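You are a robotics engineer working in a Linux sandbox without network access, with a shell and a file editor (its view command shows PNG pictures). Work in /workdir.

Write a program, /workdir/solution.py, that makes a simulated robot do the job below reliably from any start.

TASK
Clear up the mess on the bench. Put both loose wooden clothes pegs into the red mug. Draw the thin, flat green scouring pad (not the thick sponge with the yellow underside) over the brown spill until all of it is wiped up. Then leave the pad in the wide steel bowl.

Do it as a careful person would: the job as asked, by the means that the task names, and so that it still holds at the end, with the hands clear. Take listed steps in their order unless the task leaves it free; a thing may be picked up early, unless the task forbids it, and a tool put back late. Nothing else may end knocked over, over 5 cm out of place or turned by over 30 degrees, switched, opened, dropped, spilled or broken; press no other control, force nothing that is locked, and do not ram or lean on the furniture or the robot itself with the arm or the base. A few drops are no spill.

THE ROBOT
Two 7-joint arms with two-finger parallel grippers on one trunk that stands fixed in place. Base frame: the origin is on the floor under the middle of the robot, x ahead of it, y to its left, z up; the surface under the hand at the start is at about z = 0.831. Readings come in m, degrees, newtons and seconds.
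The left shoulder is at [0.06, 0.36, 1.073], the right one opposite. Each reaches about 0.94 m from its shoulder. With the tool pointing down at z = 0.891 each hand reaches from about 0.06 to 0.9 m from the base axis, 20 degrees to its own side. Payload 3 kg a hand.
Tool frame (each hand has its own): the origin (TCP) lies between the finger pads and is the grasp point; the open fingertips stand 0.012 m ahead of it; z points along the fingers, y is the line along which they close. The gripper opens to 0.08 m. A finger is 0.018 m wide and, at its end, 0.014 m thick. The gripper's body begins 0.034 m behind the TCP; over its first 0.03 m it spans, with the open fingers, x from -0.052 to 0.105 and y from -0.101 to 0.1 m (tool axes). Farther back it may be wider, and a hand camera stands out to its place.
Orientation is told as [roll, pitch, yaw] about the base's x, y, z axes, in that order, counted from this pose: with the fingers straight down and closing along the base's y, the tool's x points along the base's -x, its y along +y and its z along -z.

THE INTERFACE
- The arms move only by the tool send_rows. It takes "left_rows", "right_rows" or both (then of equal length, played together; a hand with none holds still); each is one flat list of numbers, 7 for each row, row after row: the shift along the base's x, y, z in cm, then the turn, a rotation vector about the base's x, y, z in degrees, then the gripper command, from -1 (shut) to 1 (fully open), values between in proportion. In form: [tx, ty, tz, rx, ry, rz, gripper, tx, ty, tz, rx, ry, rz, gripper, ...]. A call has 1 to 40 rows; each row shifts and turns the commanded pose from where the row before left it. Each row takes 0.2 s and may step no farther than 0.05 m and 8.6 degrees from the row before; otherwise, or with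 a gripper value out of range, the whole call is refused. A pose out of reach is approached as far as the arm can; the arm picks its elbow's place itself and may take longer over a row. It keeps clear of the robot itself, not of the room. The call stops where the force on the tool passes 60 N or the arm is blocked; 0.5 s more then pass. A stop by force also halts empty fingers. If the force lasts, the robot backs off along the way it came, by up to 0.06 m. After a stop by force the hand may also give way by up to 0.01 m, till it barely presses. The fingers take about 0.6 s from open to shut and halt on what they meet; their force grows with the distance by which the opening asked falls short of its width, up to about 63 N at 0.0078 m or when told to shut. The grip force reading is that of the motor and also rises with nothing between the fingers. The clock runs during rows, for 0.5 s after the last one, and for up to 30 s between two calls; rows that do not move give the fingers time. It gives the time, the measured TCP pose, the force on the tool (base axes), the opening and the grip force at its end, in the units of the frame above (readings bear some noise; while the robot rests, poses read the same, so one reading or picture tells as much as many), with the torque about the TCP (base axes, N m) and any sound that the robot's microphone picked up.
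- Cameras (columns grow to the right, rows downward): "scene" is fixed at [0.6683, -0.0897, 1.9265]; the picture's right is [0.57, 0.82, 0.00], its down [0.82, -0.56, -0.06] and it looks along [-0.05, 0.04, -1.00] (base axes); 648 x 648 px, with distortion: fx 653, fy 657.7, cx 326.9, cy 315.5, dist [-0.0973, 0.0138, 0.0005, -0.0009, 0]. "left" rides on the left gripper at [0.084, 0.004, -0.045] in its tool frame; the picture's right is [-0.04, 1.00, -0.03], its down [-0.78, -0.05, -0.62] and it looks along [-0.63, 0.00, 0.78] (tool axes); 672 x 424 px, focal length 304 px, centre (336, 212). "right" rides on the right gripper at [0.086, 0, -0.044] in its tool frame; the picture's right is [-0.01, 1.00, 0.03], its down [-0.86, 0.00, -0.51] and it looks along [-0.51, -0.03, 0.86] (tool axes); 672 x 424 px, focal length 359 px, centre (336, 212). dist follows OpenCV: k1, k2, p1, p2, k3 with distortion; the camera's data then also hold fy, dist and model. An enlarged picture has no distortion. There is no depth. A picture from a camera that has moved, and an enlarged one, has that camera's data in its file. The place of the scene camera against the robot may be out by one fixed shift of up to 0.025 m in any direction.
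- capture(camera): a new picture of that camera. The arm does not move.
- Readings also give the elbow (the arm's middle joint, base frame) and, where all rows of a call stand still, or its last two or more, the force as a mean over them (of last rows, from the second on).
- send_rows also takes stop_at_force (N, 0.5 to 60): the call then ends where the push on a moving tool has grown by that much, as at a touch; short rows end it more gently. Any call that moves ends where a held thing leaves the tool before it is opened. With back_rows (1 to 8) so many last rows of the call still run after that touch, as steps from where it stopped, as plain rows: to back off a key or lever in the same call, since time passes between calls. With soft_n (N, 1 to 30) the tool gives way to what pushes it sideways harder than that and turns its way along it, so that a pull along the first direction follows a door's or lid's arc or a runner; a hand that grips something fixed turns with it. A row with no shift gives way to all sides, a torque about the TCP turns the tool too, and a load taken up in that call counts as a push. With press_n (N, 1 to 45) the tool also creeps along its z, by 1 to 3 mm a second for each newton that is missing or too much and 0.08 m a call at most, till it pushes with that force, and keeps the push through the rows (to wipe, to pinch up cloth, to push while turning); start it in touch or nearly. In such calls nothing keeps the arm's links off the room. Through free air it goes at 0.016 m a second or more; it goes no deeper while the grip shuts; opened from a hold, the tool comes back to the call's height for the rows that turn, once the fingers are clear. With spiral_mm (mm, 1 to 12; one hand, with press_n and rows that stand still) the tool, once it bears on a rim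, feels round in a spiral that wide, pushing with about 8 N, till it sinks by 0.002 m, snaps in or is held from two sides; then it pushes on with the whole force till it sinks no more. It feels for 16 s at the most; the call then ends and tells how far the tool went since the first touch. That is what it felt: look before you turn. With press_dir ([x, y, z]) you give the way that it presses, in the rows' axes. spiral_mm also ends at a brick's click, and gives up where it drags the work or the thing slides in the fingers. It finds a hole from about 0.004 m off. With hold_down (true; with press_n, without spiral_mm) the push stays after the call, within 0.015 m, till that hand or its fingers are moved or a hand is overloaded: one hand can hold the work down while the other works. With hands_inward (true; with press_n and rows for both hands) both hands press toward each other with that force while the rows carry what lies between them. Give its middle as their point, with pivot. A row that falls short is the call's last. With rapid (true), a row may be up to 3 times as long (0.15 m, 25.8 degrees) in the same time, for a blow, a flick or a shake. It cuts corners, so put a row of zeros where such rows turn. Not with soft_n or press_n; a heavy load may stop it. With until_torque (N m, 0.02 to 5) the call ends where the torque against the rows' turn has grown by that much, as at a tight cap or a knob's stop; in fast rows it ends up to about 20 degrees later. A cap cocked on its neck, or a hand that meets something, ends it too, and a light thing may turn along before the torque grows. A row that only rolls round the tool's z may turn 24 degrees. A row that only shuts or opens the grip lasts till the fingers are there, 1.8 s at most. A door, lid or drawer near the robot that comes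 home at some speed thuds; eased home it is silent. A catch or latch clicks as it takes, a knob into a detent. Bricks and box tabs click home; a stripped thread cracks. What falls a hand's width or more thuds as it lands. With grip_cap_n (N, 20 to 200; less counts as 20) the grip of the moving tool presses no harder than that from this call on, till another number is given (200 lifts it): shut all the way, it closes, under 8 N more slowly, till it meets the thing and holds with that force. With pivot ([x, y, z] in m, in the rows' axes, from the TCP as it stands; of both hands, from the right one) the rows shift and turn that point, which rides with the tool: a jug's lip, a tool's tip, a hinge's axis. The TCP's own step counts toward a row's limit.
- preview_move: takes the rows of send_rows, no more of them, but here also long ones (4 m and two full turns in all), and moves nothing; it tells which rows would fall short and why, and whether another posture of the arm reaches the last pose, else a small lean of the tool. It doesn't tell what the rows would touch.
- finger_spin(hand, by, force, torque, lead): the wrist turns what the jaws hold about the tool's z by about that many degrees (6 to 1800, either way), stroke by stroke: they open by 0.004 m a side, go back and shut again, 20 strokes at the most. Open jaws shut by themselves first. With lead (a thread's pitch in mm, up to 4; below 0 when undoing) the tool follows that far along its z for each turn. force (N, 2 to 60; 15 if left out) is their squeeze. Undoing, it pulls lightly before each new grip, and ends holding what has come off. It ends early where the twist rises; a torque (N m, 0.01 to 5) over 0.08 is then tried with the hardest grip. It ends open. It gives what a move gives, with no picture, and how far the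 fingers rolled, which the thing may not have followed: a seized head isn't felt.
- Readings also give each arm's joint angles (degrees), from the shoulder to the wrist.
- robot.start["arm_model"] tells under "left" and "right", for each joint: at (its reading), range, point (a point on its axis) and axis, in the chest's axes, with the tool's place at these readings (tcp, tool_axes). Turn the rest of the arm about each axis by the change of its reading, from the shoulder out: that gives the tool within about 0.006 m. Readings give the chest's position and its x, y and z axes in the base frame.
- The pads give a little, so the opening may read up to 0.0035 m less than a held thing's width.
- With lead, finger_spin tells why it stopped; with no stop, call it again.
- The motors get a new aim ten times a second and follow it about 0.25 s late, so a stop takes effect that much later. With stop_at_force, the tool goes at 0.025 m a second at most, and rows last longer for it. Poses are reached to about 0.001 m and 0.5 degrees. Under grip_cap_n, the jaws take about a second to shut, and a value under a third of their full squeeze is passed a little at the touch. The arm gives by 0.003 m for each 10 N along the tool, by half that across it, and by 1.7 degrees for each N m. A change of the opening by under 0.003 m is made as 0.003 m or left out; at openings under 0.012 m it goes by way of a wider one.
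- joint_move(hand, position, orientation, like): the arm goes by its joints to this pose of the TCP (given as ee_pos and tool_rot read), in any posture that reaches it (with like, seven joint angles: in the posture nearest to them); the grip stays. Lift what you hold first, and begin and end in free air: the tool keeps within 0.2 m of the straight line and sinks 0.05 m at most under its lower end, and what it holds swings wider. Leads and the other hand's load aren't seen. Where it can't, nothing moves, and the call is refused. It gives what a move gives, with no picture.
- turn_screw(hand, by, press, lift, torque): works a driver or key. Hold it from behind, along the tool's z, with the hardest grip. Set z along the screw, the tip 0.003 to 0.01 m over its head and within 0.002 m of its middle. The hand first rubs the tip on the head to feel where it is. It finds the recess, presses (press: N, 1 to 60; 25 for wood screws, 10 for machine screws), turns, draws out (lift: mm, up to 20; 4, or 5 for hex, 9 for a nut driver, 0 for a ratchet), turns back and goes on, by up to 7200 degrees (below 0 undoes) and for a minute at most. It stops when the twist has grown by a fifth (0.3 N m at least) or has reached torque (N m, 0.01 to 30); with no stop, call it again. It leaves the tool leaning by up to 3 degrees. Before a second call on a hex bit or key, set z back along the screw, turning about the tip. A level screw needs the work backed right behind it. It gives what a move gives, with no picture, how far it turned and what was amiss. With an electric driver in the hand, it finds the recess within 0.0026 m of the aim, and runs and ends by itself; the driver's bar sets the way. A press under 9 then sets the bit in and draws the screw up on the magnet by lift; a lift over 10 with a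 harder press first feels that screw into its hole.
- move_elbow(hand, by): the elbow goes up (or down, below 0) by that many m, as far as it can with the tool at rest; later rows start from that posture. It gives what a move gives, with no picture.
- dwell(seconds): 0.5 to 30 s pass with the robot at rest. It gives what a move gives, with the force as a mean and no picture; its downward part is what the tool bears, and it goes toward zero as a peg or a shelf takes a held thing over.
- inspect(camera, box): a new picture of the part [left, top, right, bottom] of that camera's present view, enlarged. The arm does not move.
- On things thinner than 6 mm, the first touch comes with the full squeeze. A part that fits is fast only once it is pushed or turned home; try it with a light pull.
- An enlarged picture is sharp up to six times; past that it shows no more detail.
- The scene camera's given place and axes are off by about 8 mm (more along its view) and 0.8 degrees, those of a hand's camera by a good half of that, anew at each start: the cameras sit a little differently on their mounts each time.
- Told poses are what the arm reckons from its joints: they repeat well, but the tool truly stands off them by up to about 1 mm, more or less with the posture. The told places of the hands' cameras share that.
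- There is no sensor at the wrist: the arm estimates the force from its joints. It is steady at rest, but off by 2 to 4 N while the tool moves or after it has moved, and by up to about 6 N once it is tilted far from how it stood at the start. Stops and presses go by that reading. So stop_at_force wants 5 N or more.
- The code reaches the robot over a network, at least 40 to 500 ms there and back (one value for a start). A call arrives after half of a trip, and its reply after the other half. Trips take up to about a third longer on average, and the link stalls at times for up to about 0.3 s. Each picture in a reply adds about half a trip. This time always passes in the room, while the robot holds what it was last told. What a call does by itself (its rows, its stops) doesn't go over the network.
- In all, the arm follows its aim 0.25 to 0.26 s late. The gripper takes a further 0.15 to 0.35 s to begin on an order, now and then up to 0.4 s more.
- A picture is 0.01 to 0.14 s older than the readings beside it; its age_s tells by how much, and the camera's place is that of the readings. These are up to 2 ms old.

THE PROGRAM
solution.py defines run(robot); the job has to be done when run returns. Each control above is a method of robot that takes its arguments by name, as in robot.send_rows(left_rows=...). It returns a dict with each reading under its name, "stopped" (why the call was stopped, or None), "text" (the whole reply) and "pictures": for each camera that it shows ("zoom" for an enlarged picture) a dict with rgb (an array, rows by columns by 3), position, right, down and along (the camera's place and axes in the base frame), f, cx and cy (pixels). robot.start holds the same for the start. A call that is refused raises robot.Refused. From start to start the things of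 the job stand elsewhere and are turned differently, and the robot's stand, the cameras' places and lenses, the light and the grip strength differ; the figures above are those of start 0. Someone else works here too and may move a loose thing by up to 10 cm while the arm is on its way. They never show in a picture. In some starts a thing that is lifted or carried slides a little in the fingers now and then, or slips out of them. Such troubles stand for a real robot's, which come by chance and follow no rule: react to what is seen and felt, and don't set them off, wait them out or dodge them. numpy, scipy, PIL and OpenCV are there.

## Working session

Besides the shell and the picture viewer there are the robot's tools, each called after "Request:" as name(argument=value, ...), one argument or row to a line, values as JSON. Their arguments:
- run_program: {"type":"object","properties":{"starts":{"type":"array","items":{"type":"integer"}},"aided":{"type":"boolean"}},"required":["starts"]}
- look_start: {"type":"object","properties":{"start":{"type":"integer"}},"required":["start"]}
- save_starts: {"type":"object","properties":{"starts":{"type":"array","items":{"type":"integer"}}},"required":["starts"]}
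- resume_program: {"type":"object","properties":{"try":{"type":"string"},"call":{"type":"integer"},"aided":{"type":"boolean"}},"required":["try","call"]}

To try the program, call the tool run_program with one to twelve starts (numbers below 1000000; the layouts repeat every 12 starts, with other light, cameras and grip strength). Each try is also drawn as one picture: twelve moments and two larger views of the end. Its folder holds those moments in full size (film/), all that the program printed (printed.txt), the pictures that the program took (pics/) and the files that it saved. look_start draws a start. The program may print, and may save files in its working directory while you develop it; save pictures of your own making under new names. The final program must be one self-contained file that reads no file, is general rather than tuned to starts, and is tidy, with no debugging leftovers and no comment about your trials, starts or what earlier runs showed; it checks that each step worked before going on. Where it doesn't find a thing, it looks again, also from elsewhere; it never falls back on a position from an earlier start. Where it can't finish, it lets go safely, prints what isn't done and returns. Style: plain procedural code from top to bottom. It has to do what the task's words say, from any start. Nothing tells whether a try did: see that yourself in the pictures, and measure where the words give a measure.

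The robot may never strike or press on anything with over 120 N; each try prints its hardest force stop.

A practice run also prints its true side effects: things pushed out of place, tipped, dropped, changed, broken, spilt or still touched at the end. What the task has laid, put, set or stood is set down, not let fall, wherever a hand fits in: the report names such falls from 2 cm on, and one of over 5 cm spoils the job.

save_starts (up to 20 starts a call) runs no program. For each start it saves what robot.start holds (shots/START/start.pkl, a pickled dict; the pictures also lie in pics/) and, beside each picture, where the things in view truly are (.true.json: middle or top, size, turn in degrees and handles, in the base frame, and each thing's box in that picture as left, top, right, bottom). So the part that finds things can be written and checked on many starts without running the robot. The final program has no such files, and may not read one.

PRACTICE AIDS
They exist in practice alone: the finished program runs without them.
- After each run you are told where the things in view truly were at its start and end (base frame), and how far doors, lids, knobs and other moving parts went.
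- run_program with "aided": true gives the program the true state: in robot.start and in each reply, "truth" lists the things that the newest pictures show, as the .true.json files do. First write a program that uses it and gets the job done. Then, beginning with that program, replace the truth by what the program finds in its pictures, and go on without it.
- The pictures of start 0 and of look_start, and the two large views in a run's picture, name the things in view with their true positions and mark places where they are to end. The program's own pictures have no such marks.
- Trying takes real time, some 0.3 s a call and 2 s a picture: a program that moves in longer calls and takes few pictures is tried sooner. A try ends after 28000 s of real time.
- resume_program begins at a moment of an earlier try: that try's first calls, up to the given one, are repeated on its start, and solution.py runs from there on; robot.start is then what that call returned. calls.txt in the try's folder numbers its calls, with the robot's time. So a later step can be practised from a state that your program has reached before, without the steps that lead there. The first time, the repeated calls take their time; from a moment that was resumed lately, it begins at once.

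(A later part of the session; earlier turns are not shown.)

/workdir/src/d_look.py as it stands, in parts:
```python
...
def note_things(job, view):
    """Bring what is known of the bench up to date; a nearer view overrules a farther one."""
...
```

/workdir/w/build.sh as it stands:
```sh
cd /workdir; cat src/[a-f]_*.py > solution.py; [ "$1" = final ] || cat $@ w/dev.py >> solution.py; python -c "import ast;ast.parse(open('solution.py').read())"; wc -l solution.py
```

```bash
cd /workdir && cat src/f_job.py
```

```text
# ---------------------------------------------------------------- handling things

def set_fingers_down(job, plan, beyond=0.01):
    """Go down as planned. Tells whether the fingers came to the height expected."""
    job.opening[plan.hand] = plan.opening
    if abs(lower(job, plan.hand, plan.poses[0], beyond)) < 0.004:
        return True
    job.failures.append(plan)
    return False


def drag(job, plan):
    """Press the fingertips on a flat thing and draw it along its route."""
    if set_fingers_down(job, plan):
        set_grip(job, plan.hand, plan.opening, rows=2, **pressing(job, DRAG_FORCE))
        follow(job, plan.hand, raised(plan.poses[1:], pose_of(job, plan.hand)[2]), 0.015, **pressing(job, DRAG_FORCE))


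def slide(job, plan):
    """Take a vessel by its wall and slide it slowly along its route."""
    if set_fingers_down(job, plan, beyond=0):
        set_grip(job, plan.hand, 0.0, grip_cap_n=WALL_GRIP_FORCE)
        if follow(job, plan.hand, plan.poses[1:], 0.005, stop_at_force=20):
            job.failures.append(plan)
        set_grip(job, plan.hand, plan.opening)


def holds_peg(job, hand):
    return job.opening[hand] == 0 and 0.004 < job.reading[hand + "_width"] < 0.024


def grip_peg(job, plan):
    if not set_fingers_down(job, plan):
        return False
    here = pose_of(job, plan.hand)
    follow(job, plan.hand, raised(here, here[2] + 0.0015))
    set_grip(job, plan.hand, 0.0, grip_cap_n=PEG_GRIP_FORCE)
    if holds_peg(job, plan.hand):
        return True
    set_grip(job, plan.hand, plan.opening)
    job.failures.append(plan)
    return False


def lay_peg_down(job, plan):
    """Lay the held peg where either hand can take it afresh."""
    gaps = obstacles(job)
    spot = np.array([*roomy_spot(job, gaps, PEG_SIZE[0] / 2), 0])
    holds = [(0, turn, plan.poses[0, 4], 0.04, 0) for turn in range(0, 360, 15)]
    down = best_plan(job, "lay", gaps, [[spot]], holds, 0,
                     hand_costs=[0 if hand == plan.hand else np.inf for hand in HANDS])
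    lower(job, plan.hand, (down or plan).poses[0], beyond=0.01)
    set_grip(job, plan.hand, 0.04)


def release_in_mug(job, plan):
    """Lower the held peg into the mug as far as the hand goes, and let go. Tells whether that was done."""
    hand = plan.hand
    if not look_into(job, hand, MUG, 0.01) or not holds_peg(job, hand):
        return False
    pose = upright_pose(job, hand, job.mug, MUG.height - 0.028, pose_of(job, hand)[5])
    overhang = to_place(plan.poses[0, [0, 1, 5]], plan.place)[0]
    pose[:2] -= 0.7 * overhang * direction(pose[5])
    if lower(job, hand, pose) > 0.012 or not holds_peg(job, hand):
        return False
    set_grip(job, hand, 0.028)
    return True


def pinch_pad(job, plan):
    """Pinch the pad up into a fold. Tells whether it hangs in the fingers."""
    hand = plan.hand
    if not set_fingers_down(job, plan):
        return False
    set_grip(job, hand, FULL_OPENING, rows=3, grip_cap_n=200, **pressing(job, PINCH_FORCE))
    set_grip(job, hand, 0.0, rows=4, **pressing(job, PINCH_FORCE))
    follow(job, hand, raised(plan.poses[0], job.bench + PAD_HANG + 0.01), 0.02)
    if job.reading[hand + "_width"] > 0.0012 and green_between_fingers(take_view(job, hand), pose_of(job, hand)):
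        return True
    let_pad_unfold(job, hand)
    job.failures.append(plan)
    return False


def let_pad_unfold(job, hand):
    job.opening[hand] = FULL_OPENING
    send(job, hand, np.zeros((8, 6)), np.linspace(0.012, FULL_OPENING, 8))


def pad_is_in_bowl(job, hand):
    view = look_into(job, hand, BOWL, 0.07)
    if not view or green_between_fingers(view, pose_of(job, hand)):
        return False
    tones, seen = top_view(view, job.bench + BOWL.height / 2)
    return area(is_green(tones) & seen & (distance(GRID, job.bowl) < BOWL.wall)) > 0.6 * PAD_SIZE[0] * PAD_SIZE[1]


def rest_of_spill(job, stain):
    """Look closely at where the spill was. Gives the cells that aren't seen to be clean."""
    tones, seen = top_view(look_closely(job, GRID[stain].mean(0)), job.bench)
    brown = without_specks(is_brown(tones, 0.1) & seen & (gap_map(stain) < 0.025), 0.00002)
    return brown | without_specks(stain & (is_green(tones) | ~seen), 0.0001)


# ---------------------------------------------------------------- the steps of the job

def touch_bench(job):
    """Find the bench's height by touching a free spot."""
    for _ in range(3):
        if not survey(job):
            break
        gaps = obstacles(job)
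        spot = np.array([*roomy_spot(job, gaps, 0.03), 0])
        plan = best_plan(job, "touch", gaps, [[spot]], [(0, turn, 0, 0.02, 0) for turn in range(0, 360, 30)], 0)
        if plan:
            job.opening[plan.hand] = plan.opening
            above = lower(job, plan.hand, plan.poses[0], beyond=0.04)
            if job.reading["stopped"] and above < 0.03:
                job.bench += above
                return True
            job.failures.append(plan)
    return False


def put_vessels_back(job):
    for vessel in (MUG, BOWL):
        home = job.homes.get(vessel.name)
        for _ in range(2):
            if home is None or not survey(job) or distance(home, getattr(job, vessel.name)) < 0.025:
                break
            plan = come_over(job, lambda job: plan_slide(job, vessel, [np.linspace(getattr(job, vessel.name), home, 4)], [0]))
            if plan:
                slide(job, plan)


def clear_pegs(job):
    """Put the pegs into the mug. Tells whether they are all there."""
    in_mug, wood, lookouts = 0, 0.0, 1
    for _ in range(14):
        if not survey(job, ["pegs"] if in_mug < PEG_COUNT else [], lookouts):
            break
        plan = come_over(job, plan_next_peg)
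        if plan is None:
            for peg in job.pegs:
                note_things(job, look_closely(job, peg))
            plan = come_over(job, plan_next_peg)
        if plan is None:
            if in_mug >= PEG_COUNT or lookouts == len(LOOKOUTS):
                break
            lookouts = len(LOOKOUTS)
            continue
        lookouts = 1
        if plan.kind == "drag":
            drag(job, plan)
        elif plan.kind != "grip":
            job.homes.setdefault(plan.kind, getattr(job, plan.kind))
            slide(job, plan)
        elif grip_peg(job, plan):
            direct = reaches(job, plan.hand, MUG)
            released = direct and release_in_mug(job, plan)
            if holds_peg(job, plan.hand):
                lay_peg_down(job, plan)
            elif direct:
                view = look_into(job, plan.hand, MUG, -0.008)
                before, wood = wood, wood_in_mug(view, job.bench, job.mug) if view else wood
                in_mug += wood > 0.0003 + (0 if released else before)
    cleared = in_mug >= PEG_COUNT and not job.pegs
    put_vessels_back(job)
    return cleared


def wipe_spill(job):
    """Draw the pad over the spill until no brown is left. Tells whether it is gone."""
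    if not survey(job, ["spill", "pad"]):
        return False
    note_things(job, look_closely(job, GRID[job.spill].mean(0)))
    stain = job.spill
    for _ in range(6):
        plan = come_over(job, plan_wipe)
        if plan:
            drag(job, plan)
            job.spill = rest_of_spill(job, stain)
        if not job.spill.any() or not survey(job, ["pad"]):
            break
    return not job.spill.any()


def stow_pad(job):
    """Leave the pad in the bowl. Tells whether it lies there."""
    for _ in range(8):
        if not survey(job, ["pad"]):
            break
        plan = come_over(job, plan_pad_lift)
        if plan and plan.kind == "drag":
            drag(job, plan)
        elif plan and pinch_pad(job, plan):
            hand = plan.hand
            target = job.bowl if look_into(job, hand, BOWL, 0.06) else plan.place
            lower(job, hand, upright_pose(job, hand, target, PAD_HANG + 0.003, pose_of(job, hand)[5]))
            let_pad_unfold(job, hand)
            if pad_is_in_bowl(job, hand):
                return True
    return False


def run(robot):
    job = new_job(robot)
    open_steps = {"the pegs are not both in the mug": clear_pegs,
                  "the spill is not wiped up": wipe_spill,
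                  "the pad is not in the bowl": stow_pad}
    if touch_bench(job):
        for lack, step in list(open_steps.items()):
            if step(job):
                del open_steps[lack]
    withdraw(job)
    print("Not done: " + "; ".join(open_steps) if open_steps else "Done.")
```

```bash
cd /workdir && sh w/build.sh && cat w/t10.py w/lg.sh w/shots.py w/pegdbg.py; sed -n 1,60p w/t5.py
```

```text
1110 solution.py
import sys; sys.path.insert(0,'w')
from t5 import *
from shots import *
for i,k in((4,7),(11,7),(5,6),(5,15),(0,7)):
    S=shots(f'runs/009_start{i}')[k:k+2]; job=fake_job(v0.load(i)[0],S[0]['bench'])
    for s in S: note_things(job,make_view(picture(s['file']),s['pose'],s['width']))
    t=time.time(); p=plan_next_peg(job); print(i,[s['hand'] for s in S],job.pegs,show(p),p and p.poses[-1,:2]-p.poses[0,:2],round(time.time()-t,1))
    t=time.time(); print('   ',show(plan_wipe(job)),show(plan_pad_lift(job)),round(time.time()-t,1))
# compact log: sh w/lg.sh folder
grep -v "find_\|^ *@\|^ *#" /workdir/runs/$1/log.txt | sed 's/note_things() -> None/nt/; s/ 0\.000/ 0/g; s/0\././g; s/^ *//; s/ -> />/' | awk '/^nt/{last=$0;next}{if(last){print last;last=""} print}' 
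import re,glob,json,cv2,numpy as np
def shots(folder):
    """(file, hand, pose, width, bench, following log lines) for each capture"""
    files=[f for f in sorted(glob.glob(folder+'/pics/*.png')) if '/000_' not in f]
    L=open(folder+'/log.txt').read().split('\n'); st={}; out=[]; bench=0.831
    for i,l in enumerate(L):
        m=re.match(r' *#\d+ (\w) t=\S+ n=\d+ \[(.*?)\] \[(.*?)\] F\[.*?\] w=(\S+)',l)
        if m: st[m[1]]=(np.array([float(x) for x in m[2].split()+m[3].split(',')]),float(m[4]))
        m=re.match(r" *@\d+ capture \{'camera': '(\w+)'",l)
        if m and len(out)<len(files):
            nxt=[]
            for k in L[i+1:]:
                if re.match(' *[#@]',k): break
                nxt.append(k.strip())
            b=re.search(r'find_mug\((\S+)\)',' '.join(nxt))
            if b: bench=float(b[1])
            out.append(dict(file=files[len(out)],hand=m[1],pose=st[m[1][0]][0],width=st[m[1][0]][1],bench=bench,log=' | '.join(nxt)))
    return out
def picture(f):
    p={k:(np.array(v) if isinstance(v,list) else v) for k,v in json.load(open(f[:-4]+'.json')).items()}
    p['rgb']=cv2.imread(f)[...,::-1].copy(); return p
if __name__=='__main__':
    import sys
    print(' '.join(s['file'] for d in sys.argv[2:] for s in shots(d) if re.search(sys.argv[1],s['log'])))
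import sys; sys.path.insert(0,'w')
from t5 import *
def why(job,view,near=None):
    hidden=hidden_by_vessels(job,view)|(gap_map(job.top)>0.045)
    tones, seen = top_view(view, job.bench + 0.7 * PEG_SIZE[2]); seen &= ~hidden
    wood = is_brown(tones) & seen
    ground = seen & (is_green(tones) | (np.hypot(tones[..., 0], tones[..., 1]) < 0.1) & (tones[..., 2] > -0.6))
    for place in find_bars(reshaped(wood, cv2.MORPH_CLOSE, 0.004)):
        if near is not None and distance(place,np.array(near))>0.04: continue
        beyond = (np.abs(to_place(place, GRID)) - PEG_SIZE[:2] / 2).max(-1)
        beside, around = (beyond > 0.005) & (beyond < 0.011), (beyond > 0.012) & (beyond < 0.03)
        own = tones[(beyond < 0.006) & wood]
        print(place,'seen,seenb,woodb,ground',np.array([seen[beyond < 0.002].mean(),seen[beside].mean(),wood[beside].mean(),ground[around].mean()]),'tone',np.median(own,0),'pale,std,area',np.array([np.percentile(own[:, 2], 85)-np.median(tones[around & ground, 2]),own[:,2].std(),len(own)*0.04]),'off',gap_map(job.top)[cell_of(place)])
if __name__=='__main__':
  for i,p in((11,(0.775,0.273)),(47,(0.497,0.19)),(59,(0.497,0.19))):
    s,T,zb=v0.load(i); job=fake_job(s,zb); job.reading=s
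    v=make_view(s['pictures']['left'],pose_of(job,'left'),0.08); note_things(job,v); why(job,v,p)
# offline: survey perception + planners
import sys,glob,time,pickle; sys.path.insert(0,'w')
import v0
exec(''.join(open(f).read() for f in sorted(glob.glob('src/[a-f]_*.py'))))
np.set_printoptions(suppress=True,linewidth=200,precision=3)
def truths(T):
    g=lambda n:[t for t in T if t['name']==n]
    m=g('bath mug')[0]; hd=m['yaw']+180
    mug=np.array([*(np.array(m['centre'][:2])-0.0235*direction(hd)),hd])
    p=g('scouring pad')[0]; k=np.array(p['corners']); e=k[0]-k[3]
    if np.linalg.norm(e)<0.12: e=k[1]-k[0]
    return mug,np.array(g('steel bowl')[0]['centre'][:2]),np.array([*p['centre'][:2],heading_of(e)]),[np.array([*t['centre'][:2],t['yaw']]) for t in g('clothes peg')]
def fake_job(s,zb):
    job=new_job(SimpleNamespace(start=s)); job.bench=zb
    job.reading=dict(s,left_ee_pos=[0.43,0.3,zb+0.46],right_ee_pos=[0.43,-0.3,zb+0.46])
    return job
def hidden_by_vessels(job,v): return np.any([NOWHERE]+[hidden_by(v,job.bench,a,b) for a,b in((MUG,job.mug),(BOWL,job.bowl)) if b is not None],0)
def show(p): return None if p is None else f'{p.kind} {p.hand} c={p.cost:.2f} o={p.opening:.3f} off={to_place(p.place,p.poses[0])[0]:.3f} turn={wrapped(p.poses[0,5]-p.place[2],180):.0f} pitch={p.poses[0,4]:.0f} yaw={p.poses[0,5]:.0f}>{p.poses[-1,5]:.0f}'
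if __name__=='__main__':
  for f in sorted(glob.glob('runs/*/survey.pkl')):
    i=int(f.split('start')[1].split('/')[0]); s,T,zb=v0.load(i); r=pickle.load(open(f,'rb'))
    job=fake_job(s,zb); t0=time.time()
    for h,c in zip(HANDS,r): note_things(job,make_view(c['pictures'][h],pose_of(job,h),0.08))
    mug,bowl,pad,pegs=truths(T); t1=time.time()
    a=plan_next_peg(job); t2=time.time(); P=job.pegs; job.pegs=[]; b=plan_wipe(job); t3=time.time()
    print(i,'err',*[round(distance(x,y)*1e3) for x,y in((job.mug,mug),(job.bowl,bowl),(job.pad,pad))],round(wrapped(job.mug[2]-mug[2])),[round(min(distance(p,t) for t in pegs)*1e3) if min(distance(p,t) for t in pegs)<0.03 else p for p in P],round(area(job.spill)*1e4),'|',show(a),'|',show(b),f'{t1-t0:.1f} {t2-t1:.1f} {t3-t2:.1f}')
```

Request:
run_program(
  starts=[4,5,11,3],
)

```text
start 4: the program ran to its end; ended at 216 s after 104 calls; force stops 0; side effects: none; picture: runs/010_start4/film.png
truly, at the start (base frame, m): clothes peg middle [0.925, 0.097, 0.843], turned -33.0 degrees; bath mug middle [0.644, 0.322, 0.896], turned 123.0 degrees; clothes peg middle [0.558, 0.167, 0.843], turned 65.0 degrees; scouring pad middle [0.625, -0.049, 0.842]; steel bowl middle [0.702, -0.286, 0.884], turned 175.0 degrees; peg jaw middle [0.555, 0.173, 0.842], turned to -0.0 degrees (shut 0.0, open 14.0); soap box lid middle [0.675, 0.491, 0.851], turned 167.0 degrees
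truly, at the end (base frame, m): clothes peg middle [0.626, 0.323, 0.855], turned -19.0 degrees; bath mug middle [0.644, 0.322, 0.896], turned 123.0 degrees; clothes peg middle [0.621, 0.35, 0.85], turned 46.0 degrees; scouring pad middle [0.699, -0.289, 0.881]; steel bowl middle [0.702, -0.286, 0.884], turned 175.0 degrees
truly, parts that move: peg jaw turns from 0 (shut) to 14 (open) degrees: -0 at the start, -0 to 6.5 on the way, -0 at the end; peg jaw turns from 0 (shut) to 14 (open) degrees: -0 at the start, -0 to -0 on the way, -0 at the end; peg jaw turns from 0 (shut) to 14 (open) degrees: -0 at the start, -0 to -0 on the way, -0 at the end; right bench cupboard door turns from 0 (shut) to 108 (open) degrees: 0 at the start, 0 to 0 on the way, 0 at the end; peg jaw turns from 0 (shut) to 14 (open) degrees: -0 at the start, -0 to -0 on the way, -0 at the end; peg jaw turns from 0 (shut) to 14 (open) degrees: -0 at the start, -0 to -0 on the way, -0 at the end; peg jaw turns from 0 (shut) to 14 (open) degrees: -0 at the start, -0 to -0 on the way, -0 at the end; peg jaw turns from 0 (shut) to 14 (open) degrees: -0 at the start, -0 to -0 on the way, -0 at the end
Done.

start 5: the program ran to its end; ended at 233 s after 107 calls; force stops 0; side effects: none; picture: runs/010_start5/film.png
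truly, at the start (base frame, m): clothes peg middle [0.768, 0.051, 0.832], turned -6.0 degrees; bath mug middle [0.643, 0.265, 0.886], turned -68.0 degrees; clothes peg middle [0.822, -0.103, 0.832], turned -90.0 degrees; scouring pad middle [0.676, -0.007, 0.831]; steel bowl middle [0.792, -0.312, 0.873], turned -178.0 degrees; soap box lid middle [0.649, 0.455, 0.841], turned -178.0 degrees
truly, at the end (base frame, m): clothes peg middle [0.647, 0.243, 0.836], turned -8.0 degrees; bath mug middle [0.643, 0.265, 0.886], turned -68.0 degrees; clothes peg middle [0.643, 0.245, 0.847], turned -59.0 degrees; scouring pad middle [0.794, -0.307, 0.871]; steel bowl middle [0.792, -0.312, 0.873], turned -178.0 degrees
truly, parts that move: peg jaw turns from 0 (shut) to 14 (open) degrees: -0 at the start, -0 to -0 on the way, -0 at the end; peg jaw turns from 0 (shut) to 14 (open) degrees: -0 at the start, -0 to -0 on the way, -0 at the end; top bench chest drawer slides from 0 (shut) to 535 (open) mm: -0 at the start, -0 to -0 on the way, -0 at the end; second bench chest drawer slides from 0 (shut) to 535 (open) mm: 0 at the start, 0 to 0 on the way, 0 at the end; right bench cupboard door turns from 0 (shut) to 108 (open) degrees: 0 at the start, 0 to 0 on the way, 0 at the end; peg jaw turns from 0 (shut) to 14 (open) degrees: -0 at the start, -0 to -0 on the way, -0 at the end; peg jaw turns from 0 (shut) to 14 (open) degrees: -0 at the start, -0 to -0 on the way, -0 at the end; peg jaw turns from 0 (shut) to 14 (open) degrees: -0 at the start, -0 to -0 on the way, -0 at the end
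Done.

start 11: the program ran to its end; ended at 243 s after 115 calls; force stops 0; side effects: none; picture: runs/010_start11/film.png
truly, at the start (base frame, m): clothes peg middle [0.497, 0.19, 0.847], turned -161.0 degrees; bath mug middle [0.636, 0.254, 0.9], turned -175.0 degrees; clothes peg middle [0.524, 0.266, 0.847], turned -144.0 degrees; scouring pad middle [0.616, -0.031, 0.846]; steel bowl middle [0.727, -0.265, 0.888], turned -177.0 degrees; peg jaw middle [0.523, 0.259, 0.846], turned to -0.0 degrees (shut 0.0, open 14.0); peg jaw middle [0.495, 0.183, 0.846], turned to -0.0 degrees (shut 0.0, open 14.0); soap box lid middle [0.612, 0.483, 0.855], turned -121.0 degrees; bar of soap middle [0.811, 0.273, 0.858], turned -174.0 degrees; bar of soap middle [0.804, 0.324, 0.858], turned -179.0 degrees
truly, at the end (base frame, m): clothes peg middle [0.613, 0.248, 0.851], turned -157.0 degrees; bath mug middle [0.63, 0.256, 0.9], turned -178.0 degrees; scouring pad middle [0.734, -0.258, 0.885]; steel bowl middle [0.727, -0.265, 0.888], turned -177.0 degrees
truly, parts that move: peg jaw turns from 0 (shut) to 14 (open) degrees: -0 at the start, -0 to -0 on the way, -0 at the end; peg jaw turns from 0 (shut) to 14 (open) degrees: -0 at the start, -0 to -0 on the way, -0 at the end; right bench cupboard door turns from 0 (shut) to 108 (open) degrees: 0 at the start, 0 to 0 on the way, 0 at the end; top bench chest drawer slides from 0 (shut) to 535 (open) mm: -0 at the start, -0 to -0 on the way, -0 at the end; peg jaw turns from 0 (shut) to 14 (open) degrees: -0 at the start, -0 to -0 on the way, -0 at the end; peg jaw turns from 0 (shut) to 14 (open) degrees: -0 at the start, -0 to -0 on the way, -0 at the end; peg jaw turns from 0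 (shut) to 14 (open) degrees: -0 at the start, -0 to -0 on the way, -0 at the end; peg jaw turns from 0 (shut) to 14 (open) degrees: -0 at the start, -0 to -0 on the way, -0 at the end
Done.

start 3: the program ran to its end; ended at 329 s after 143 calls; force stops 0; side effects: none; picture: runs/010_start3/film.png
truly, at the start (base frame, m): clothes peg middle [0.803, -0.113, 0.837], turned -24.0 degrees; bath mug middle [0.657, 0.23, 0.89], turned -154.0 degrees; clothes peg middle [0.599, 0.105, 0.837], turned -9.0 degrees; scouring pad middle [0.625, -0.089, 0.836]; steel bowl middle [0.711, -0.325, 0.878], turned 177.0 degrees; soap box middle [0.578, -0.548, 0.843], turned -93.0 degrees; peg jaw middle [0.605, 0.11, 0.836], turned to -0.0 degrees (shut 0.0, open 14.0); bar of soap middle [0.854, 0.252, 0.848], turned 175.0 degrees; bar of soap middle [0.855, 0.2, 0.848], turned 180.0 degrees; bench lamp switch rocker middle [0.863, -0.649, 1.099], turned to 7.0 degrees (shut -7.0, open 7.0); sponge middle [0.804, -0.521, 0.848]; soap saucer middle [0.854, 0.226, 0.838], turned 177.0 degrees; soap box lid middle [0.643, 0.49, 0.845], turned -144.0 degrees
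truly, at the end (base frame, m): bath mug middle [0.657, 0.23, 0.89], turned -154.0 degrees; clothes peg middle [0.644, 0.205, 0.841], turned 24.0 degrees; scouring pad middle [0.717, -0.34, 0.875]; steel bowl middle [0.713, -0.342, 0.878], turned -177.0 degrees
truly, parts that move: peg jaw turns from 0 (shut) to 14 (open) degrees: -0 at the start, -0 to -0 on the way, -0 at the end; bench lamp switch rocker turns from -7 (shut) to 7 (open) degrees: 7 at the start, 7 to 7 on the way, 7 at the end; peg jaw turns from 0 (shut) to 14 (open) degrees: -0 at the start, -0 to -0 on the way, -0 at the end; peg jaw turns from 0 (shut) to 14 (open) degrees: -0 at the start, -0 to -0 on the way, -0 at the end; top bench chest drawer slides from 0 (shut) to 535 (open) mm: 0 at the start, 0 to 0 on the way, 0 at the end; right bench cupboard door turns from 0 (shut) to 108 (open) degrees: 0 at the start, 0 to 0 on the way, 0 at the end; peg jaw turns from 0 (shut) to 14 (open) degrees: 1.9 at the start, 1.9 to 1.9 on the way, 1.9 at the end; peg jaw turns from 0 (shut) to 14 (open) degrees: 2 at the start, 2 to 2 on the way, 2 at the end
Done.
```

```bash
cd /workdir; sh w/lg.sh 010_start11 | cut -c1-230; echo ======; sh w/lg.sh 010_start3 | cut -c1-230
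```

```text
nt mug[.614 .254 4] bowl[.732 -.270 0] pad[.617 -.032 29] mask(61.6cm2 [.831 .041]) pegs([.495 .188 19],[.523 .266 36],[.786 .264 -66])
survey()>True
lower(left [.536 .046 .843 0 0 -.000])>.0111
touch_bench()>True
nt mug[.606 .254 4] bowl[.718 -.276 0] pad[.611 -.037 29] mask(59.0cm2 [.820 .046]) pegs([.492 .190 19],[.518 .265 36],[.776 .267 90])
survey((pegs) 1)>True
plan_next_peg()><grip left c=.50 o=.046 off=.000 turn=0 [.492 .190 .856 0 -17 19]>
nt mug[.606 .254 4] bowl[.718 -.276 0] pad[.611 -.037 29] mask(59.0cm2 [.820 .046]) pegs([.776 .267 90],[.493 .190 18],[.519 .265 36])
plan_next_peg()><grip left c=.46 o=.046 off=.000 turn=0 [.493 .190 .856 0 -17 18]>
lower(left [.493 .190 .856 0 -17 18] .0100)>02
grip_peg()>True
look_into(left .0100)>view
lower(left [.610 .254 .932 0 0 18])>03
release_in_mug()>True
look_into(left -.0080)>view
wood_in_mug(.8421 [.610 .254 4])>05
nt mug[.606 .254 4] bowl[.718 -.276 0] pad[.611 -.037 29] mask(59.5cm2 [.820 .047]) pegs([.518 .266 35])
survey((pegs) 1)>True
plan_next_peg()><mug left c=5.15 o=.046 off=-.027 turn=30 [.633 .207 .952 0 0 30]>
nt mug[.608 .252 4] bowl[.718 -.276 0] pad[.611 -.037 29] mask(6.8cm2 [.825 .044]) pegs([.518 .266 35])
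plan_next_peg()><mug left c=5.84 o=.046 off=-.027 turn=30 [.635 .205 .952 0 0 30]>
lower(left [.635 .205 .952 0 0 30] 0)>.0011
slide()>None
nt mug[.662 .134 16] bowl[.718 -.276 0] pad[.611 -.037 29] mask(6.8cm2 [.825 .044]) pegs([.519 .266 36])
survey((pegs) 1)>True
plan_next_peg()><grip left c=.90 o=.046 off=.000 turn=0 [.519 .266 .855 0 9 36]>
nt mug[.662 .134 16] bowl[.718 -.276 0] pad[.611 -.037 29] mask(6.8cm2 [.825 .044]) pegs([.521 .266 36])
plan_next_peg()><grip left c=.81 o=.046 off=.000 turn=0 [.521 .266 .855 0 9 36]>
lower(left [.521 .266 .855 0 9 36] .0100)>01
grip_peg()>True
look_into(left .0100)>view
lower(left [.664 .148 .932 0 0 36])>-.0001
release_in_mug()>True
look_into(left -.0080)>view
wood_in_mug(.8421 [.664 .150 16])>.0012
nt mug[.662 .134 16] bowl[.718 -.276 0] pad[.611 -.037 29] mask(6.8cm2 [.825 .044]) pegs()
survey(() 1)>True
plan_next_peg()>None
plan_next_peg()>None
nt mug[.662 .134 16] bowl[.718 -.276 0] pad[.611 -.037 29] mask(6.8cm2 [.825 .044]) pegs()
survey()>True
nt mug[.662 .148 16] bowl[.718 -.276 0] pad[.611 -.037 29] mask(6.9cm2 [.824 .044]) pegs()
lower(left [.637 .196 .952 0 0 27] 0)>00
slide()>None
nt mug[.600 .258 0] bowl[.718 -.276 0] pad[.611 -.037 29] mask(59.6cm2 [.820 .047]) pegs()
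survey()>True
clear_pegs()>True
nt mug[.600 .258 0] bowl[.718 -.276 0] pad[.611 -.037 29] mask(59.2cm2 [.820 .047]) pegs()
survey((spill,pad))>True
nt mug[.600 .258 0] bowl[.718 -.276 0] pad[.611 -.037 29] mask(6.7cm2 [.827 .046]) pegs()
plan_wipe()><drag left c=1.69 o=.040 off=.000 turn=0 [.611 -.037 .864 0 17 -151]>
nt mug[.600 .258 0] bowl[.718 -.276 0] pad[.619 -.033 30] mask(6.7cm2 [.827 .046]) pegs()
plan_wipe()><drag left c=1.18 o=.040 off=.000 turn=0 [.619 -.033 .864 0 17 -150]>
lower(left [.619 -.033 .864 0 17 -150] .0100)>-.0011
drag()>None
rest_of_spill(mask(6.7cm2 [.827 .046]))>mask(.0cm2 )
wipe_spill()>True
nt mug[.600 .258 0] bowl[.718 -.276 0] pad[.586 .020 15] mask(.0cm2 ) pegs()
survey((pad))>True
plan_pad_lift()><grip right c=.60 o=.080 off=.000 turn=-90 [.586 .020 .862 0 0 105]>
nt mug[.600 .258 0] bowl[.718 -.276 0] pad[.595 .017 15] mask(.0cm2 ) pegs()
plan_pad_lift()><grip right c=.18 o=.080 off=.000 turn=-90 [.595 .017 .862 0 0 105]>
lower(right [.595 .017 .862 0 0 105] .0100)>-.0004
green_between_fingers([.593 .016 .899 .200 .500 105])>True
pinch_pad()>True
look_into(right .0600)>view
lower(right [.730 -.262 .903 0 0 105])>.0010
look_into(right .0700)>view
green_between_fingers([.748 -.330 1.097 .100 -.100 105])>False
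pad_is_in_bowl(right)>True
stow_pad()>True
======
nt mug[.634 .222 24] bowl[.696 -.328 0] pad[.619 -.088 -15] mask(67.2cm2 [.848 -.033]) pegs([.600 .105 -9],[.796 -.111 -24])
survey()>True
lower(right [.714 -.002 .843 0 0 0])>05
touch_bench()>True
nt mug[.634 .222 24] bowl[.696 -.328 0] pad[.619 -.089 -15] mask(67.1cm2 [.848 -.033]) pegs([.599 .105 -9],[.797 -.112 -24])
survey((pegs) 1)>True
plan_next_peg()><grip left c=4.23 o=.070 off=-.009 turn=36 [.590 .106 .845 0 -17 27]>
nt mug[.634 .222 24] bowl[.696 -.328 0] pad[.619 -.089 -15] mask(67.1cm2 [.848 -.033]) pegs([.797 -.112 -24],[.599 .109 -10])
plan_next_peg()><grip left c=4.34 o=.070 off=-.009 turn=36 [.590 .110 .845 0 -17 26]>
lower(left [.590 .110 .845 0 -17 26] .0100)>02
grip_peg()>True
look_into(left .0100)>view
lower(left [.629 .220 .921 0 0 27])>07
release_in_mug()>True
look_into(left -.0080)>view
wood_in_mug(.8315 [.634 .222 24])>06
nt mug[.634 .222 20] bowl[.696 -.328 0] pad[.619 -.089 -15] mask(67.1cm2 [.848 -.033]) pegs([.797 -.112 -24])
survey((pegs) 1)>True
plan_next_peg()><grip left c=4.40 o=.054 off=-.009 turn=-18 [.788 -.108 .845 0 32 -222]>
nt mug[.634 .222 20] bowl[.696 -.328 0] pad[.619 -.089 -15] mask(62.5cm2 [.850 -.028]) pegs([.804 -.115 -24])
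plan_next_peg()><grip left c=3.86 o=.054 off=-.009 turn=-18 [.795 -.111 .845 0 37 -222]>
lower(left [.795 -.111 .845 0 37 -222] .0100)>06
grip_peg()>False
nt mug[.632 .222 24] bowl[.696 -.328 0] pad[.619 -.089 -15] mask(67.0cm2 [.847 -.032]) pegs([.813 -.208 15])
survey((pegs) 1)>True
plan_next_peg()><bowl right c=8.11 o=.046 off=.060 turn=-30 [.591 -.388 .916 0 0 -60]>
nt mug[.632 .222 24] bowl[.704 -.326 0] pad[.619 -.089 -15] mask(67.0cm2 [.847 -.032]) pegs([.813 -.208 15])
plan_next_peg()><bowl right c=8.22 o=.046 off=.060 turn=-30 [.643 -.431 .916 0 0 -30]>
lower(right [.643 -.431 .916 0 0 -30] 0)>04
slide()>None
nt mug[.634 .222 24] bowl[.668 -.394 0] pad[.619 -.089 -15] mask(67.2cm2 [.848 -.032]) pegs([.806 -.203 18])
survey((pegs) 1)>True
plan_next_peg()><grip right c=4.69 o=.049 off=.009 turn=-9 [.814 -.201 .844 0 0 9]>
nt mug[.634 .222 24] bowl[.668 -.394 0] pad[.619 -.089 -15] mask(62.6cm2 [.841 -.033]) pegs([.808 -.204 18])
plan_next_peg()><grip right c=3.88 o=.049 off=.009 turn=-9 [.817 -.202 .844 0 0 9]>
lower(right [.817 -.202 .844 0 0 9] .0100)>02
grip_peg()>True
lower(right [.716 .002 .844 0 0 15])>.0013
lay_peg_down()>None
nt mug[.634 .222 24] bowl[.668 -.394 0] pad[.619 -.089 -15] mask(67.3cm2 [.848 -.032]) pegs([.712 -.002 13])
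survey((pegs) 1)>True
plan_next_peg()><grip left c=.05 o=.046 off=.000 turn=0 [.712 -.002 .844 0 0 13]>
nt mug[.634 .222 24] bowl[.668 -.394 0] pad[.619 -.089 -15] mask(67.3cm2 [.848 -.032]) pegs([.712 .003 14])
plan_next_peg()><grip left c=.00 o=.046 off=.000 turn=0 [.712 .003 .844 0 0 14]>
lower(left [.712 .003 .844 0 0 14] .0100)>-.0006
grip_peg()>True
look_into(left .0100)>view
lower(left [.634 .222 .921 0 0 14])>-.0002
release_in_mug()>True
look_into(left -.0080)>view
wood_in_mug(.8315 [.634 .222 24])>.0015
nt mug[.634 .222 24] bowl[.668 -.394 0] pad[.619 -.088 -15] mask(66.9cm2 [.847 -.033]) pegs()
survey(() 1)>True
plan_next_peg()>None
plan_next_peg()>None
nt mug[.634 .222 20] bowl[.668 -.394 0] pad[.619 -.089 -15] mask(67.1cm2 [.848 -.033]) pegs()
survey()>True
nt mug[.634 .222 20] bowl[.674 -.402 0] pad[.619 -.089 -15] mask(67.1cm2 [.848 -.033]) pegs()
lower(right [.718 -.289 .916 0 0 -22] 0)>07
slide()>None
nt mug[.634 .222 20] bowl[.698 -.346 0] pad[.619 -.089 -15] mask(66.8cm2 [.848 -.032]) pegs()
survey()>True
clear_pegs()>True
nt mug[.634 .222 20] bowl[.698 -.346 0] pad[.619 -.089 -15] mask(66.8cm2 [.848 -.033]) pegs()
survey((spill,pad))>True
nt mug[.634 .222 20] bowl[.698 -.346 0] pad[.619 -.089 -15] mask(62.6cm2 [.842 -.032]) pegs()
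plan_wipe()><drag right c=1.62 o=.040 off=-.020 turn=0 [.600 -.084 .853 0 17 165]>
nt mug[.634 .222 20] bowl[.698 -.346 0] pad[.629 -.091 -15] mask(62.6cm2 [.842 -.032]) pegs()
plan_wipe()><drag right c=1.03 o=.040 off=-.020 turn=-15 [.610 -.086 .853 0 17 150]>
lower(right [.610 -.086 .853 0 17 150] .0100)>-.0014
drag()>None
rest_of_spill(mask(62.6cm2 [.842 -.032]))>mask(.0cm2 )
wipe_spill()>True
nt mug[.634 .222 20] bowl[.698 -.346 0] pad[.602 -.030 15] mask(.0cm2 ) pegs()
survey((pad))>True
plan_pad_lift()><grip right c=.60 o=.080 off=.000 turn=-90 [.602 -.030 .852 0 0 105]>
nt mug[.634 .222 20] bowl[.698 -.346 0] pad[.609 -.035 15] mask(.0cm2 ) pegs()
plan_pad_lift()><grip right c=.18 o=.080 off=.000 turn=-90 [.609 -.035 .852 0 0 105]>
lower(right [.609 -.035 .852 0 0 105] .0100)>06
green_between_fingers([.607 -.036 .891 .400 .200 105])>True
pinch_pad()>True
look_into(right .0600)>view
lower(right [.720 -.344 .893 0 0 105])>-.0003
look_into(right .0700)>view
green_between_fingers([.738 -.412 1.086 0 .200 105])>False
pad_is_in_bowl(right)>True
stow_pad()>True
```

View /workdir/runs/010_start3/film.png

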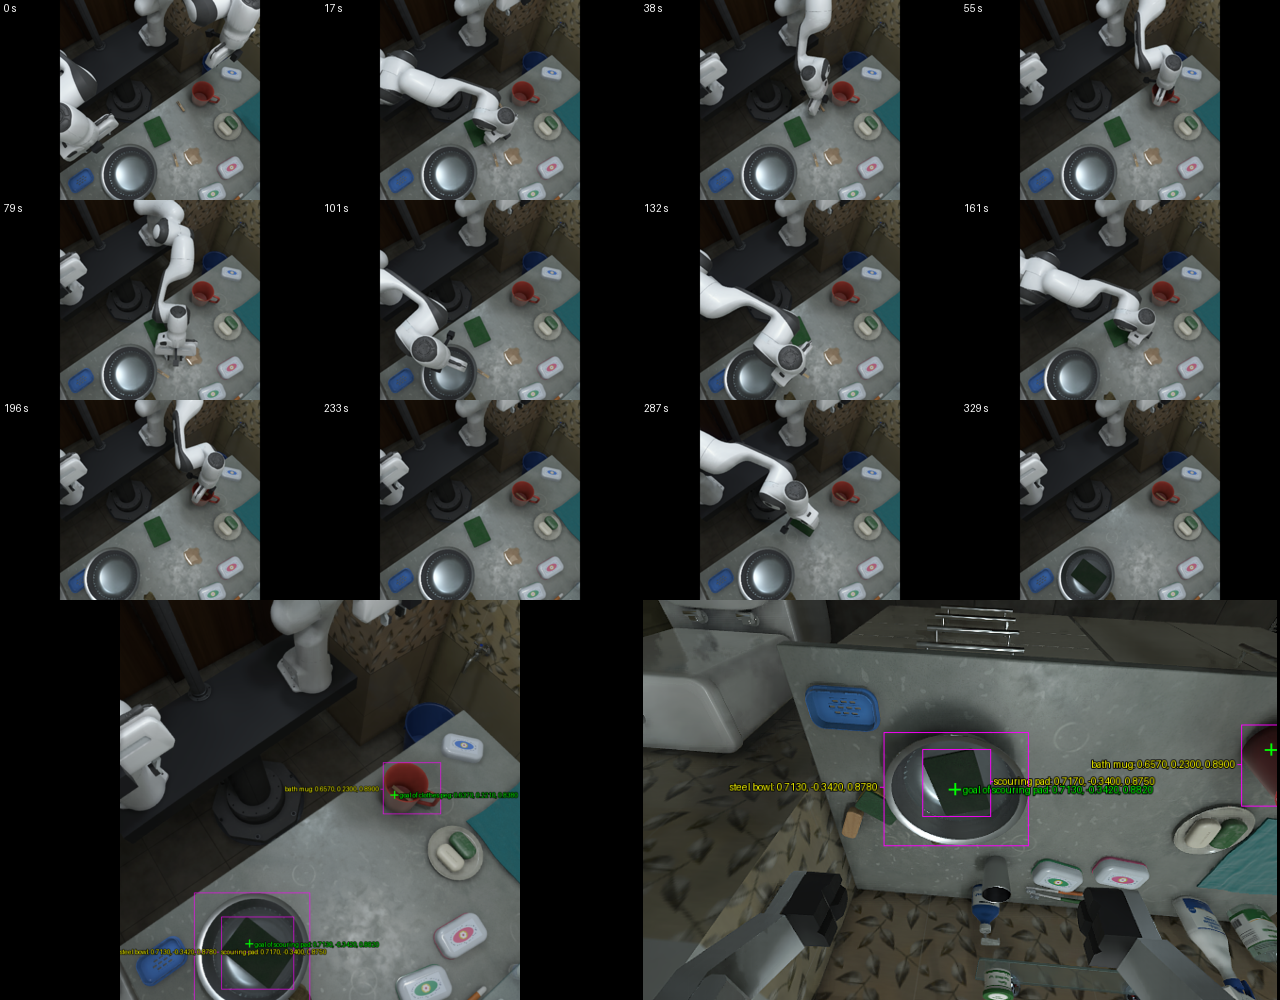

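```bash
cd /workdir; grep -n "grip_peg" runs/010_start3/log.txt; awk '/plan_next_peg.*c=3.86/{f=1} f{print; n++} n>12{exit}' runs/010_start3/log.txt | cut -c1-220; ls runs/010_start3/film runs/010_start3/pics | head -80 | tr '\n' ' '
```

```text
47: grip_peg() -> True
94: grip_peg() -> False
151: grip_peg() -> True
186: grip_peg() -> True
 plan_next_peg() -> <grip left c=3.86 o=0.054 off=-0.009 turn=-18 [0.795 -0.111 0.845 0.000 37 -222]>
   #34 l t=72.3 n=3 [0.795 -0.110 1.012] [0.5, 36.7, 138.1] F[0.3, 0.8, -1.6] w=0.0543 g=0.1 j7=-177.5  
   #35 l t=73.4 n=2 [0.795 -0.112 0.984] [-0.2, 37.3, 137.6] F[-0.6, -0.2, 0.1] w=0.0543 g=0.0 j7=-176.3  
   #36 l t=78.9 n=24 [0.795 -0.112 0.865] [-0.2, 37.3, 137.6] F[-0.3, -0.6, -0.4] w=0.0543 g=0.1 j7=-175.3 ['stop_at_force'] 
   #37 l t=81.3 n=10 [0.795 -0.111 0.846] [0.2, 37.2, 137.9] F[-1.6, -1.5, 0.3] w=0.0543 g=0.1 j7=-175.9 ['stop_at_force'] STOP stopped in row 9 (left hand): the force on the tool changed by as much as was asked; the com
  lower(left [0.795 -0.111 0.845 0.000 37 -222] 0.0100) -> 0.0006
  #38 l t=82.2 n=1 [0.795 -0.110 0.847] [0.3, 37.2, 137.9] F[-2.3, -2.2, -0.5] w=0.0543 g=0.0 j7=-176.0  
  #39 l t=84.5 n=1 [0.795 -0.110 0.847] [0.3, 37.2, 137.9] F[-2.4, -2.2, -0.5] w=0.0 g=0.1 j7=-176.0 ['grip_cap_n'] 
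  #40 l t=86.0 n=1 [0.795 -0.110 0.847] [0.3, 37.2, 137.9] F[-2.3, -2.2, -0.5] w=0.0543 g=0.0 j7=-176.0  
 grip_peg() -> False
  #41 l t=94.2 n=38 [0.429 0.298 1.301] [-0.1, -4.0, 0.0] F[0.1, -1.2, -0.9] w=0.0543 g=0.0 j7=6.0  
  @42 capture {'camera': 'left'}
   find_mug(0.8315) -> ([0.632 0.222],0.7424458)
runs/010_start3/film: 00_0s.png 01_17s.png 02_38s.png 03_55s.png 04_79s.png 05_101s.png 06_132s.png 07_161s.png 08_196s.png 09_233s.png 10_287s.png 11_329s.png  runs/010_start3/pics: 000_left.json 000_left.png 000_right.json 000_right.png 000_scene.json 000_scene.png 003_left.json 003_left.png 004_right.json 004_right.png 014_left.json 014_left.png 015_right.json 015_right.png 017_left.json 017_left.png 028_left.json 028_left.png 037_left.json 037_left.png 040_left.json 040_left.png 041_right.json 041_right.png 044_left.json 044_left.png 056_left.json 056_left.png 057_right.json 057_right.png 060_right.json 060_right.png 072_left.json 072_left.png 073_right.json 073_right.png 076_right.json 076_right.png 092_left.json 092_left.png 093_right.json 093_right.png 096_left.json 096_left.png 105_left.json 105_left.png 113_left.json 113_left.png 115_left.json 115_left.png 116_right.json 116_right.png 117_left.json 117_left.png 118_right.json 118_right.png 121_right.json 121_right.png 132_left.json 132_left.png 133_right.json 133_right.png 134_left.json 134_left.png 135_right.json 
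```

```bash
cd /workdir && sed -i 's/ s\/ 0\\.000\/ 0\/g;//' w/lg.sh; cat > w/lg.sh <<'EOF'
# compact log: sh w/lg.sh folder
grep -v "find_\|^ *@\|^ *#\|^ *survey\|-> None$\|-> view$\|green_between" /workdir/runs/$1/log.txt | sed 's/note_things() -> None/nt/; s/\b0\././g; s/^ *//; s/ -> />/' | awk '/^nt/{last=$0;next}{if(last){print last;last=""} print}' 
EOF
sh w/lg.sh 010_start4 | grep -v "^lower" | cut -c1-200; echo =====;  sh w/lg.sh 010_start5 | grep -v "^lower\|^nt" | cut -c1-200
```

```text
nt mug[.636 .336 308] bowl[.718 -.284 .000] pad[.642 -.038 -69] mask(59.7cm2 [.851 -.003]) pegs([.563 .164 65],[.935 .090 -32])
touch_bench()>True
nt mug[.632 .334 308] bowl[.710 -.290 .000] pad[.637 -.042 -70] mask(58.7cm2 [.845 .001]) pegs([.560 .165 65],[.926 .093 -32])
plan_next_peg()><grip left c=.26 o=.046 off=.000 turn=0 [.560 .165 .851 .000 .000 65]>
nt mug[.632 .334 308] bowl[.710 -.290 .000] pad[.637 -.042 -70] mask(58.7cm2 [.845 .001]) pegs([.926 .093 -32],[.562 .171 65])
plan_next_peg()><grip left c=.00 o=.046 off=.000 turn=0 [.562 .171 .851 .000 .000 65]>
grip_peg()>False
nt mug[.630 .336 308] bowl[.710 -.290 .000] pad[.637 -.042 -70] mask(58.1cm2 [.843 .003]) pegs([.542 .102 41],[.926 .094 -32])
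plan_next_peg()><grip left c=.16 o=.046 off=.000 turn=0 [.542 .102 .851 .000 .000 41]>
nt mug[.630 .336 308] bowl[.710 -.290 .000] pad[.628 -.047 -70] mask(58.1cm2 [.843 .003]) pegs([.926 .094 -32],[.545 .104 41])
plan_next_peg()><grip left c=.00 o=.046 off=.000 turn=0 [.545 .104 .851 .000 .000 41]>
grip_peg()>True
release_in_mug()>True
wood_in_mug(.8385 [.636 .340 308])>.0006
nt mug[.632 .336 308] bowl[.710 -.290 .000] pad[.637 -.042 -70] mask(58.0cm2 [.844 .002]) pegs([.926 .093 -32])
plan_next_peg()><grip left c=9.22 o=.054 off=-.009 turn=18 [.918 .098 .852 .000 37 -194]>
nt mug[.632 .336 308] bowl[.710 -.290 .000] pad[.637 -.042 -70] mask(54.4cm2 [.845 .010]) pegs([.925 .101 -33])
plan_next_peg()><grip left c=9.36 o=.061 off=-.018 turn=27 [.910 .111 .852 .000 32 -186]>
grip_peg()>True
release_in_mug()>True
wood_in_mug(.8385 [.628 .342 308])>.0014
nt mug[.630 .334 308] bowl[.710 -.290 .000] pad[.637 -.042 -70] mask(62.5cm2 [.844 .003]) pegs()
clear_pegs()>True
nt mug[.632 .334 308] bowl[.708 -.290 .000] pad[.637 -.042 -70] mask(62.2cm2 [.849 -.001]) pegs()
plan_wipe()><drag left c=1.35 o=.040 off=-.020 turn=0 [.630 -.023 .860 .000 -17 -70]>
nt mug[.632 .334 308] bowl[.708 -.290 .000] pad[.625 -.056 -70] mask(62.2cm2 [.849 -.001]) pegs()
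plan_wipe()><drag left c=1.30 o=.040 off=-.020 turn=15 [.618 -.037 .860 .000 -17 -55]>
rest_of_spill(mask(62.2cm2 [.849 -.001]))>mask(.0cm2 )
wipe_spill()>True
nt mug[.630 .334 308] bowl[.714 -.284 .000] pad[.606 .030 -25] mask(.0cm2 ) pegs()
plan_pad_lift()><grip right c=.44 o=.080 off=.000 turn=-90 [.606 .030 .859 .000 .000 65]>
nt mug[.630 .334 308] bowl[.714 -.284 .000] pad[.606 .042 -25] mask(.0cm2 ) pegs()
plan_pad_lift()><grip right c=.18 o=.080 off=.000 turn=-90 [.606 .042 .859 .000 .000 65]>
pinch_pad()>True
pad_is_in_bowl(right)>True
stow_pad()>True
=====
touch_bench()>True
plan_next_peg()><grip left c=.26 o=.046 off=.000 turn=-0 [.788 .038 .840 .000 -9 -7]>
plan_next_peg()><grip left c=.12 o=.046 off=.000 turn=0 [.779 .046 .839 .000 .000 -6]>
grip_peg()>True
release_in_mug()>True
wood_in_mug(.8271 [.658 .240 112])>.0007
plan_next_peg()><grip right c=5.88 o=.061 off=.000 turn=27 [.826 -.109 .841 .000 -17 -63]>
plan_next_peg()><grip right c=5.25 o=.061 off=.000 turn=27 [.821 -.107 .841 .000 -17 -64]>
grip_peg()>True
plan_next_peg()><grip left c=.24 o=.046 off=.000 turn=0 [.608 -.100 .839 .000 .000 -60]>
plan_next_peg()><grip left c=.01 o=.046 off=.000 turn=0 [.610 -.109 .839 .000 .000 -59]>
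grip_peg()>True
release_in_mug()>True
wood_in_mug(.8271 [.652 .236 108])>.0015
clear_pegs()>True
plan_wipe()><drag right c=5.28 o=.040 off=-.050 turn=15 [.674 .022 .849 .000 30 127]>
plan_wipe()><drag right c=5.40 o=.040 off=-.050 turn=15 [.663 .044 .849 .000 30 126]>
rest_of_spill(mask(70.6cm2 [.906 -.011]))>mask(.0cm2 )
wipe_spill()>True
plan_pad_lift()><grip right c=.30 o=.080 off=.000 turn=-90 [.672 -.047 .847 .000 .000 76]>
plan_pad_lift()><grip right c=.00 o=.080 off=.000 turn=-90 [.678 -.045 .847 .000 .000 76]>
pinch_pad()>True
pad_is_in_bowl(right)>True
stow_pad()>True
```

```bash
cd /workdir && python - <<'EOF'
import cv2,numpy as np
ims=[cv2.imread(f'runs/010_start3/film/{n}.png') for n in ('03_55s','04_79s','05_101s')]
print(ims[0].shape)
h,w=ims[0].shape[:2]
cv2.imwrite('w/tmp.png',np.hstack([cv2.resize(i[int(h*.55):,int(w*.35):int(w*.8)],(420,420),interpolation=cv2.INTER_CUBIC) for i in ims]))
EOF
ls runs/010_start3; cat runs/010_start3/printed.txt | head
```

```text
(400, 640, 3)
calls.txt
film
film.png
log.txt
pics
printed.txt
solution.py
Done.
```

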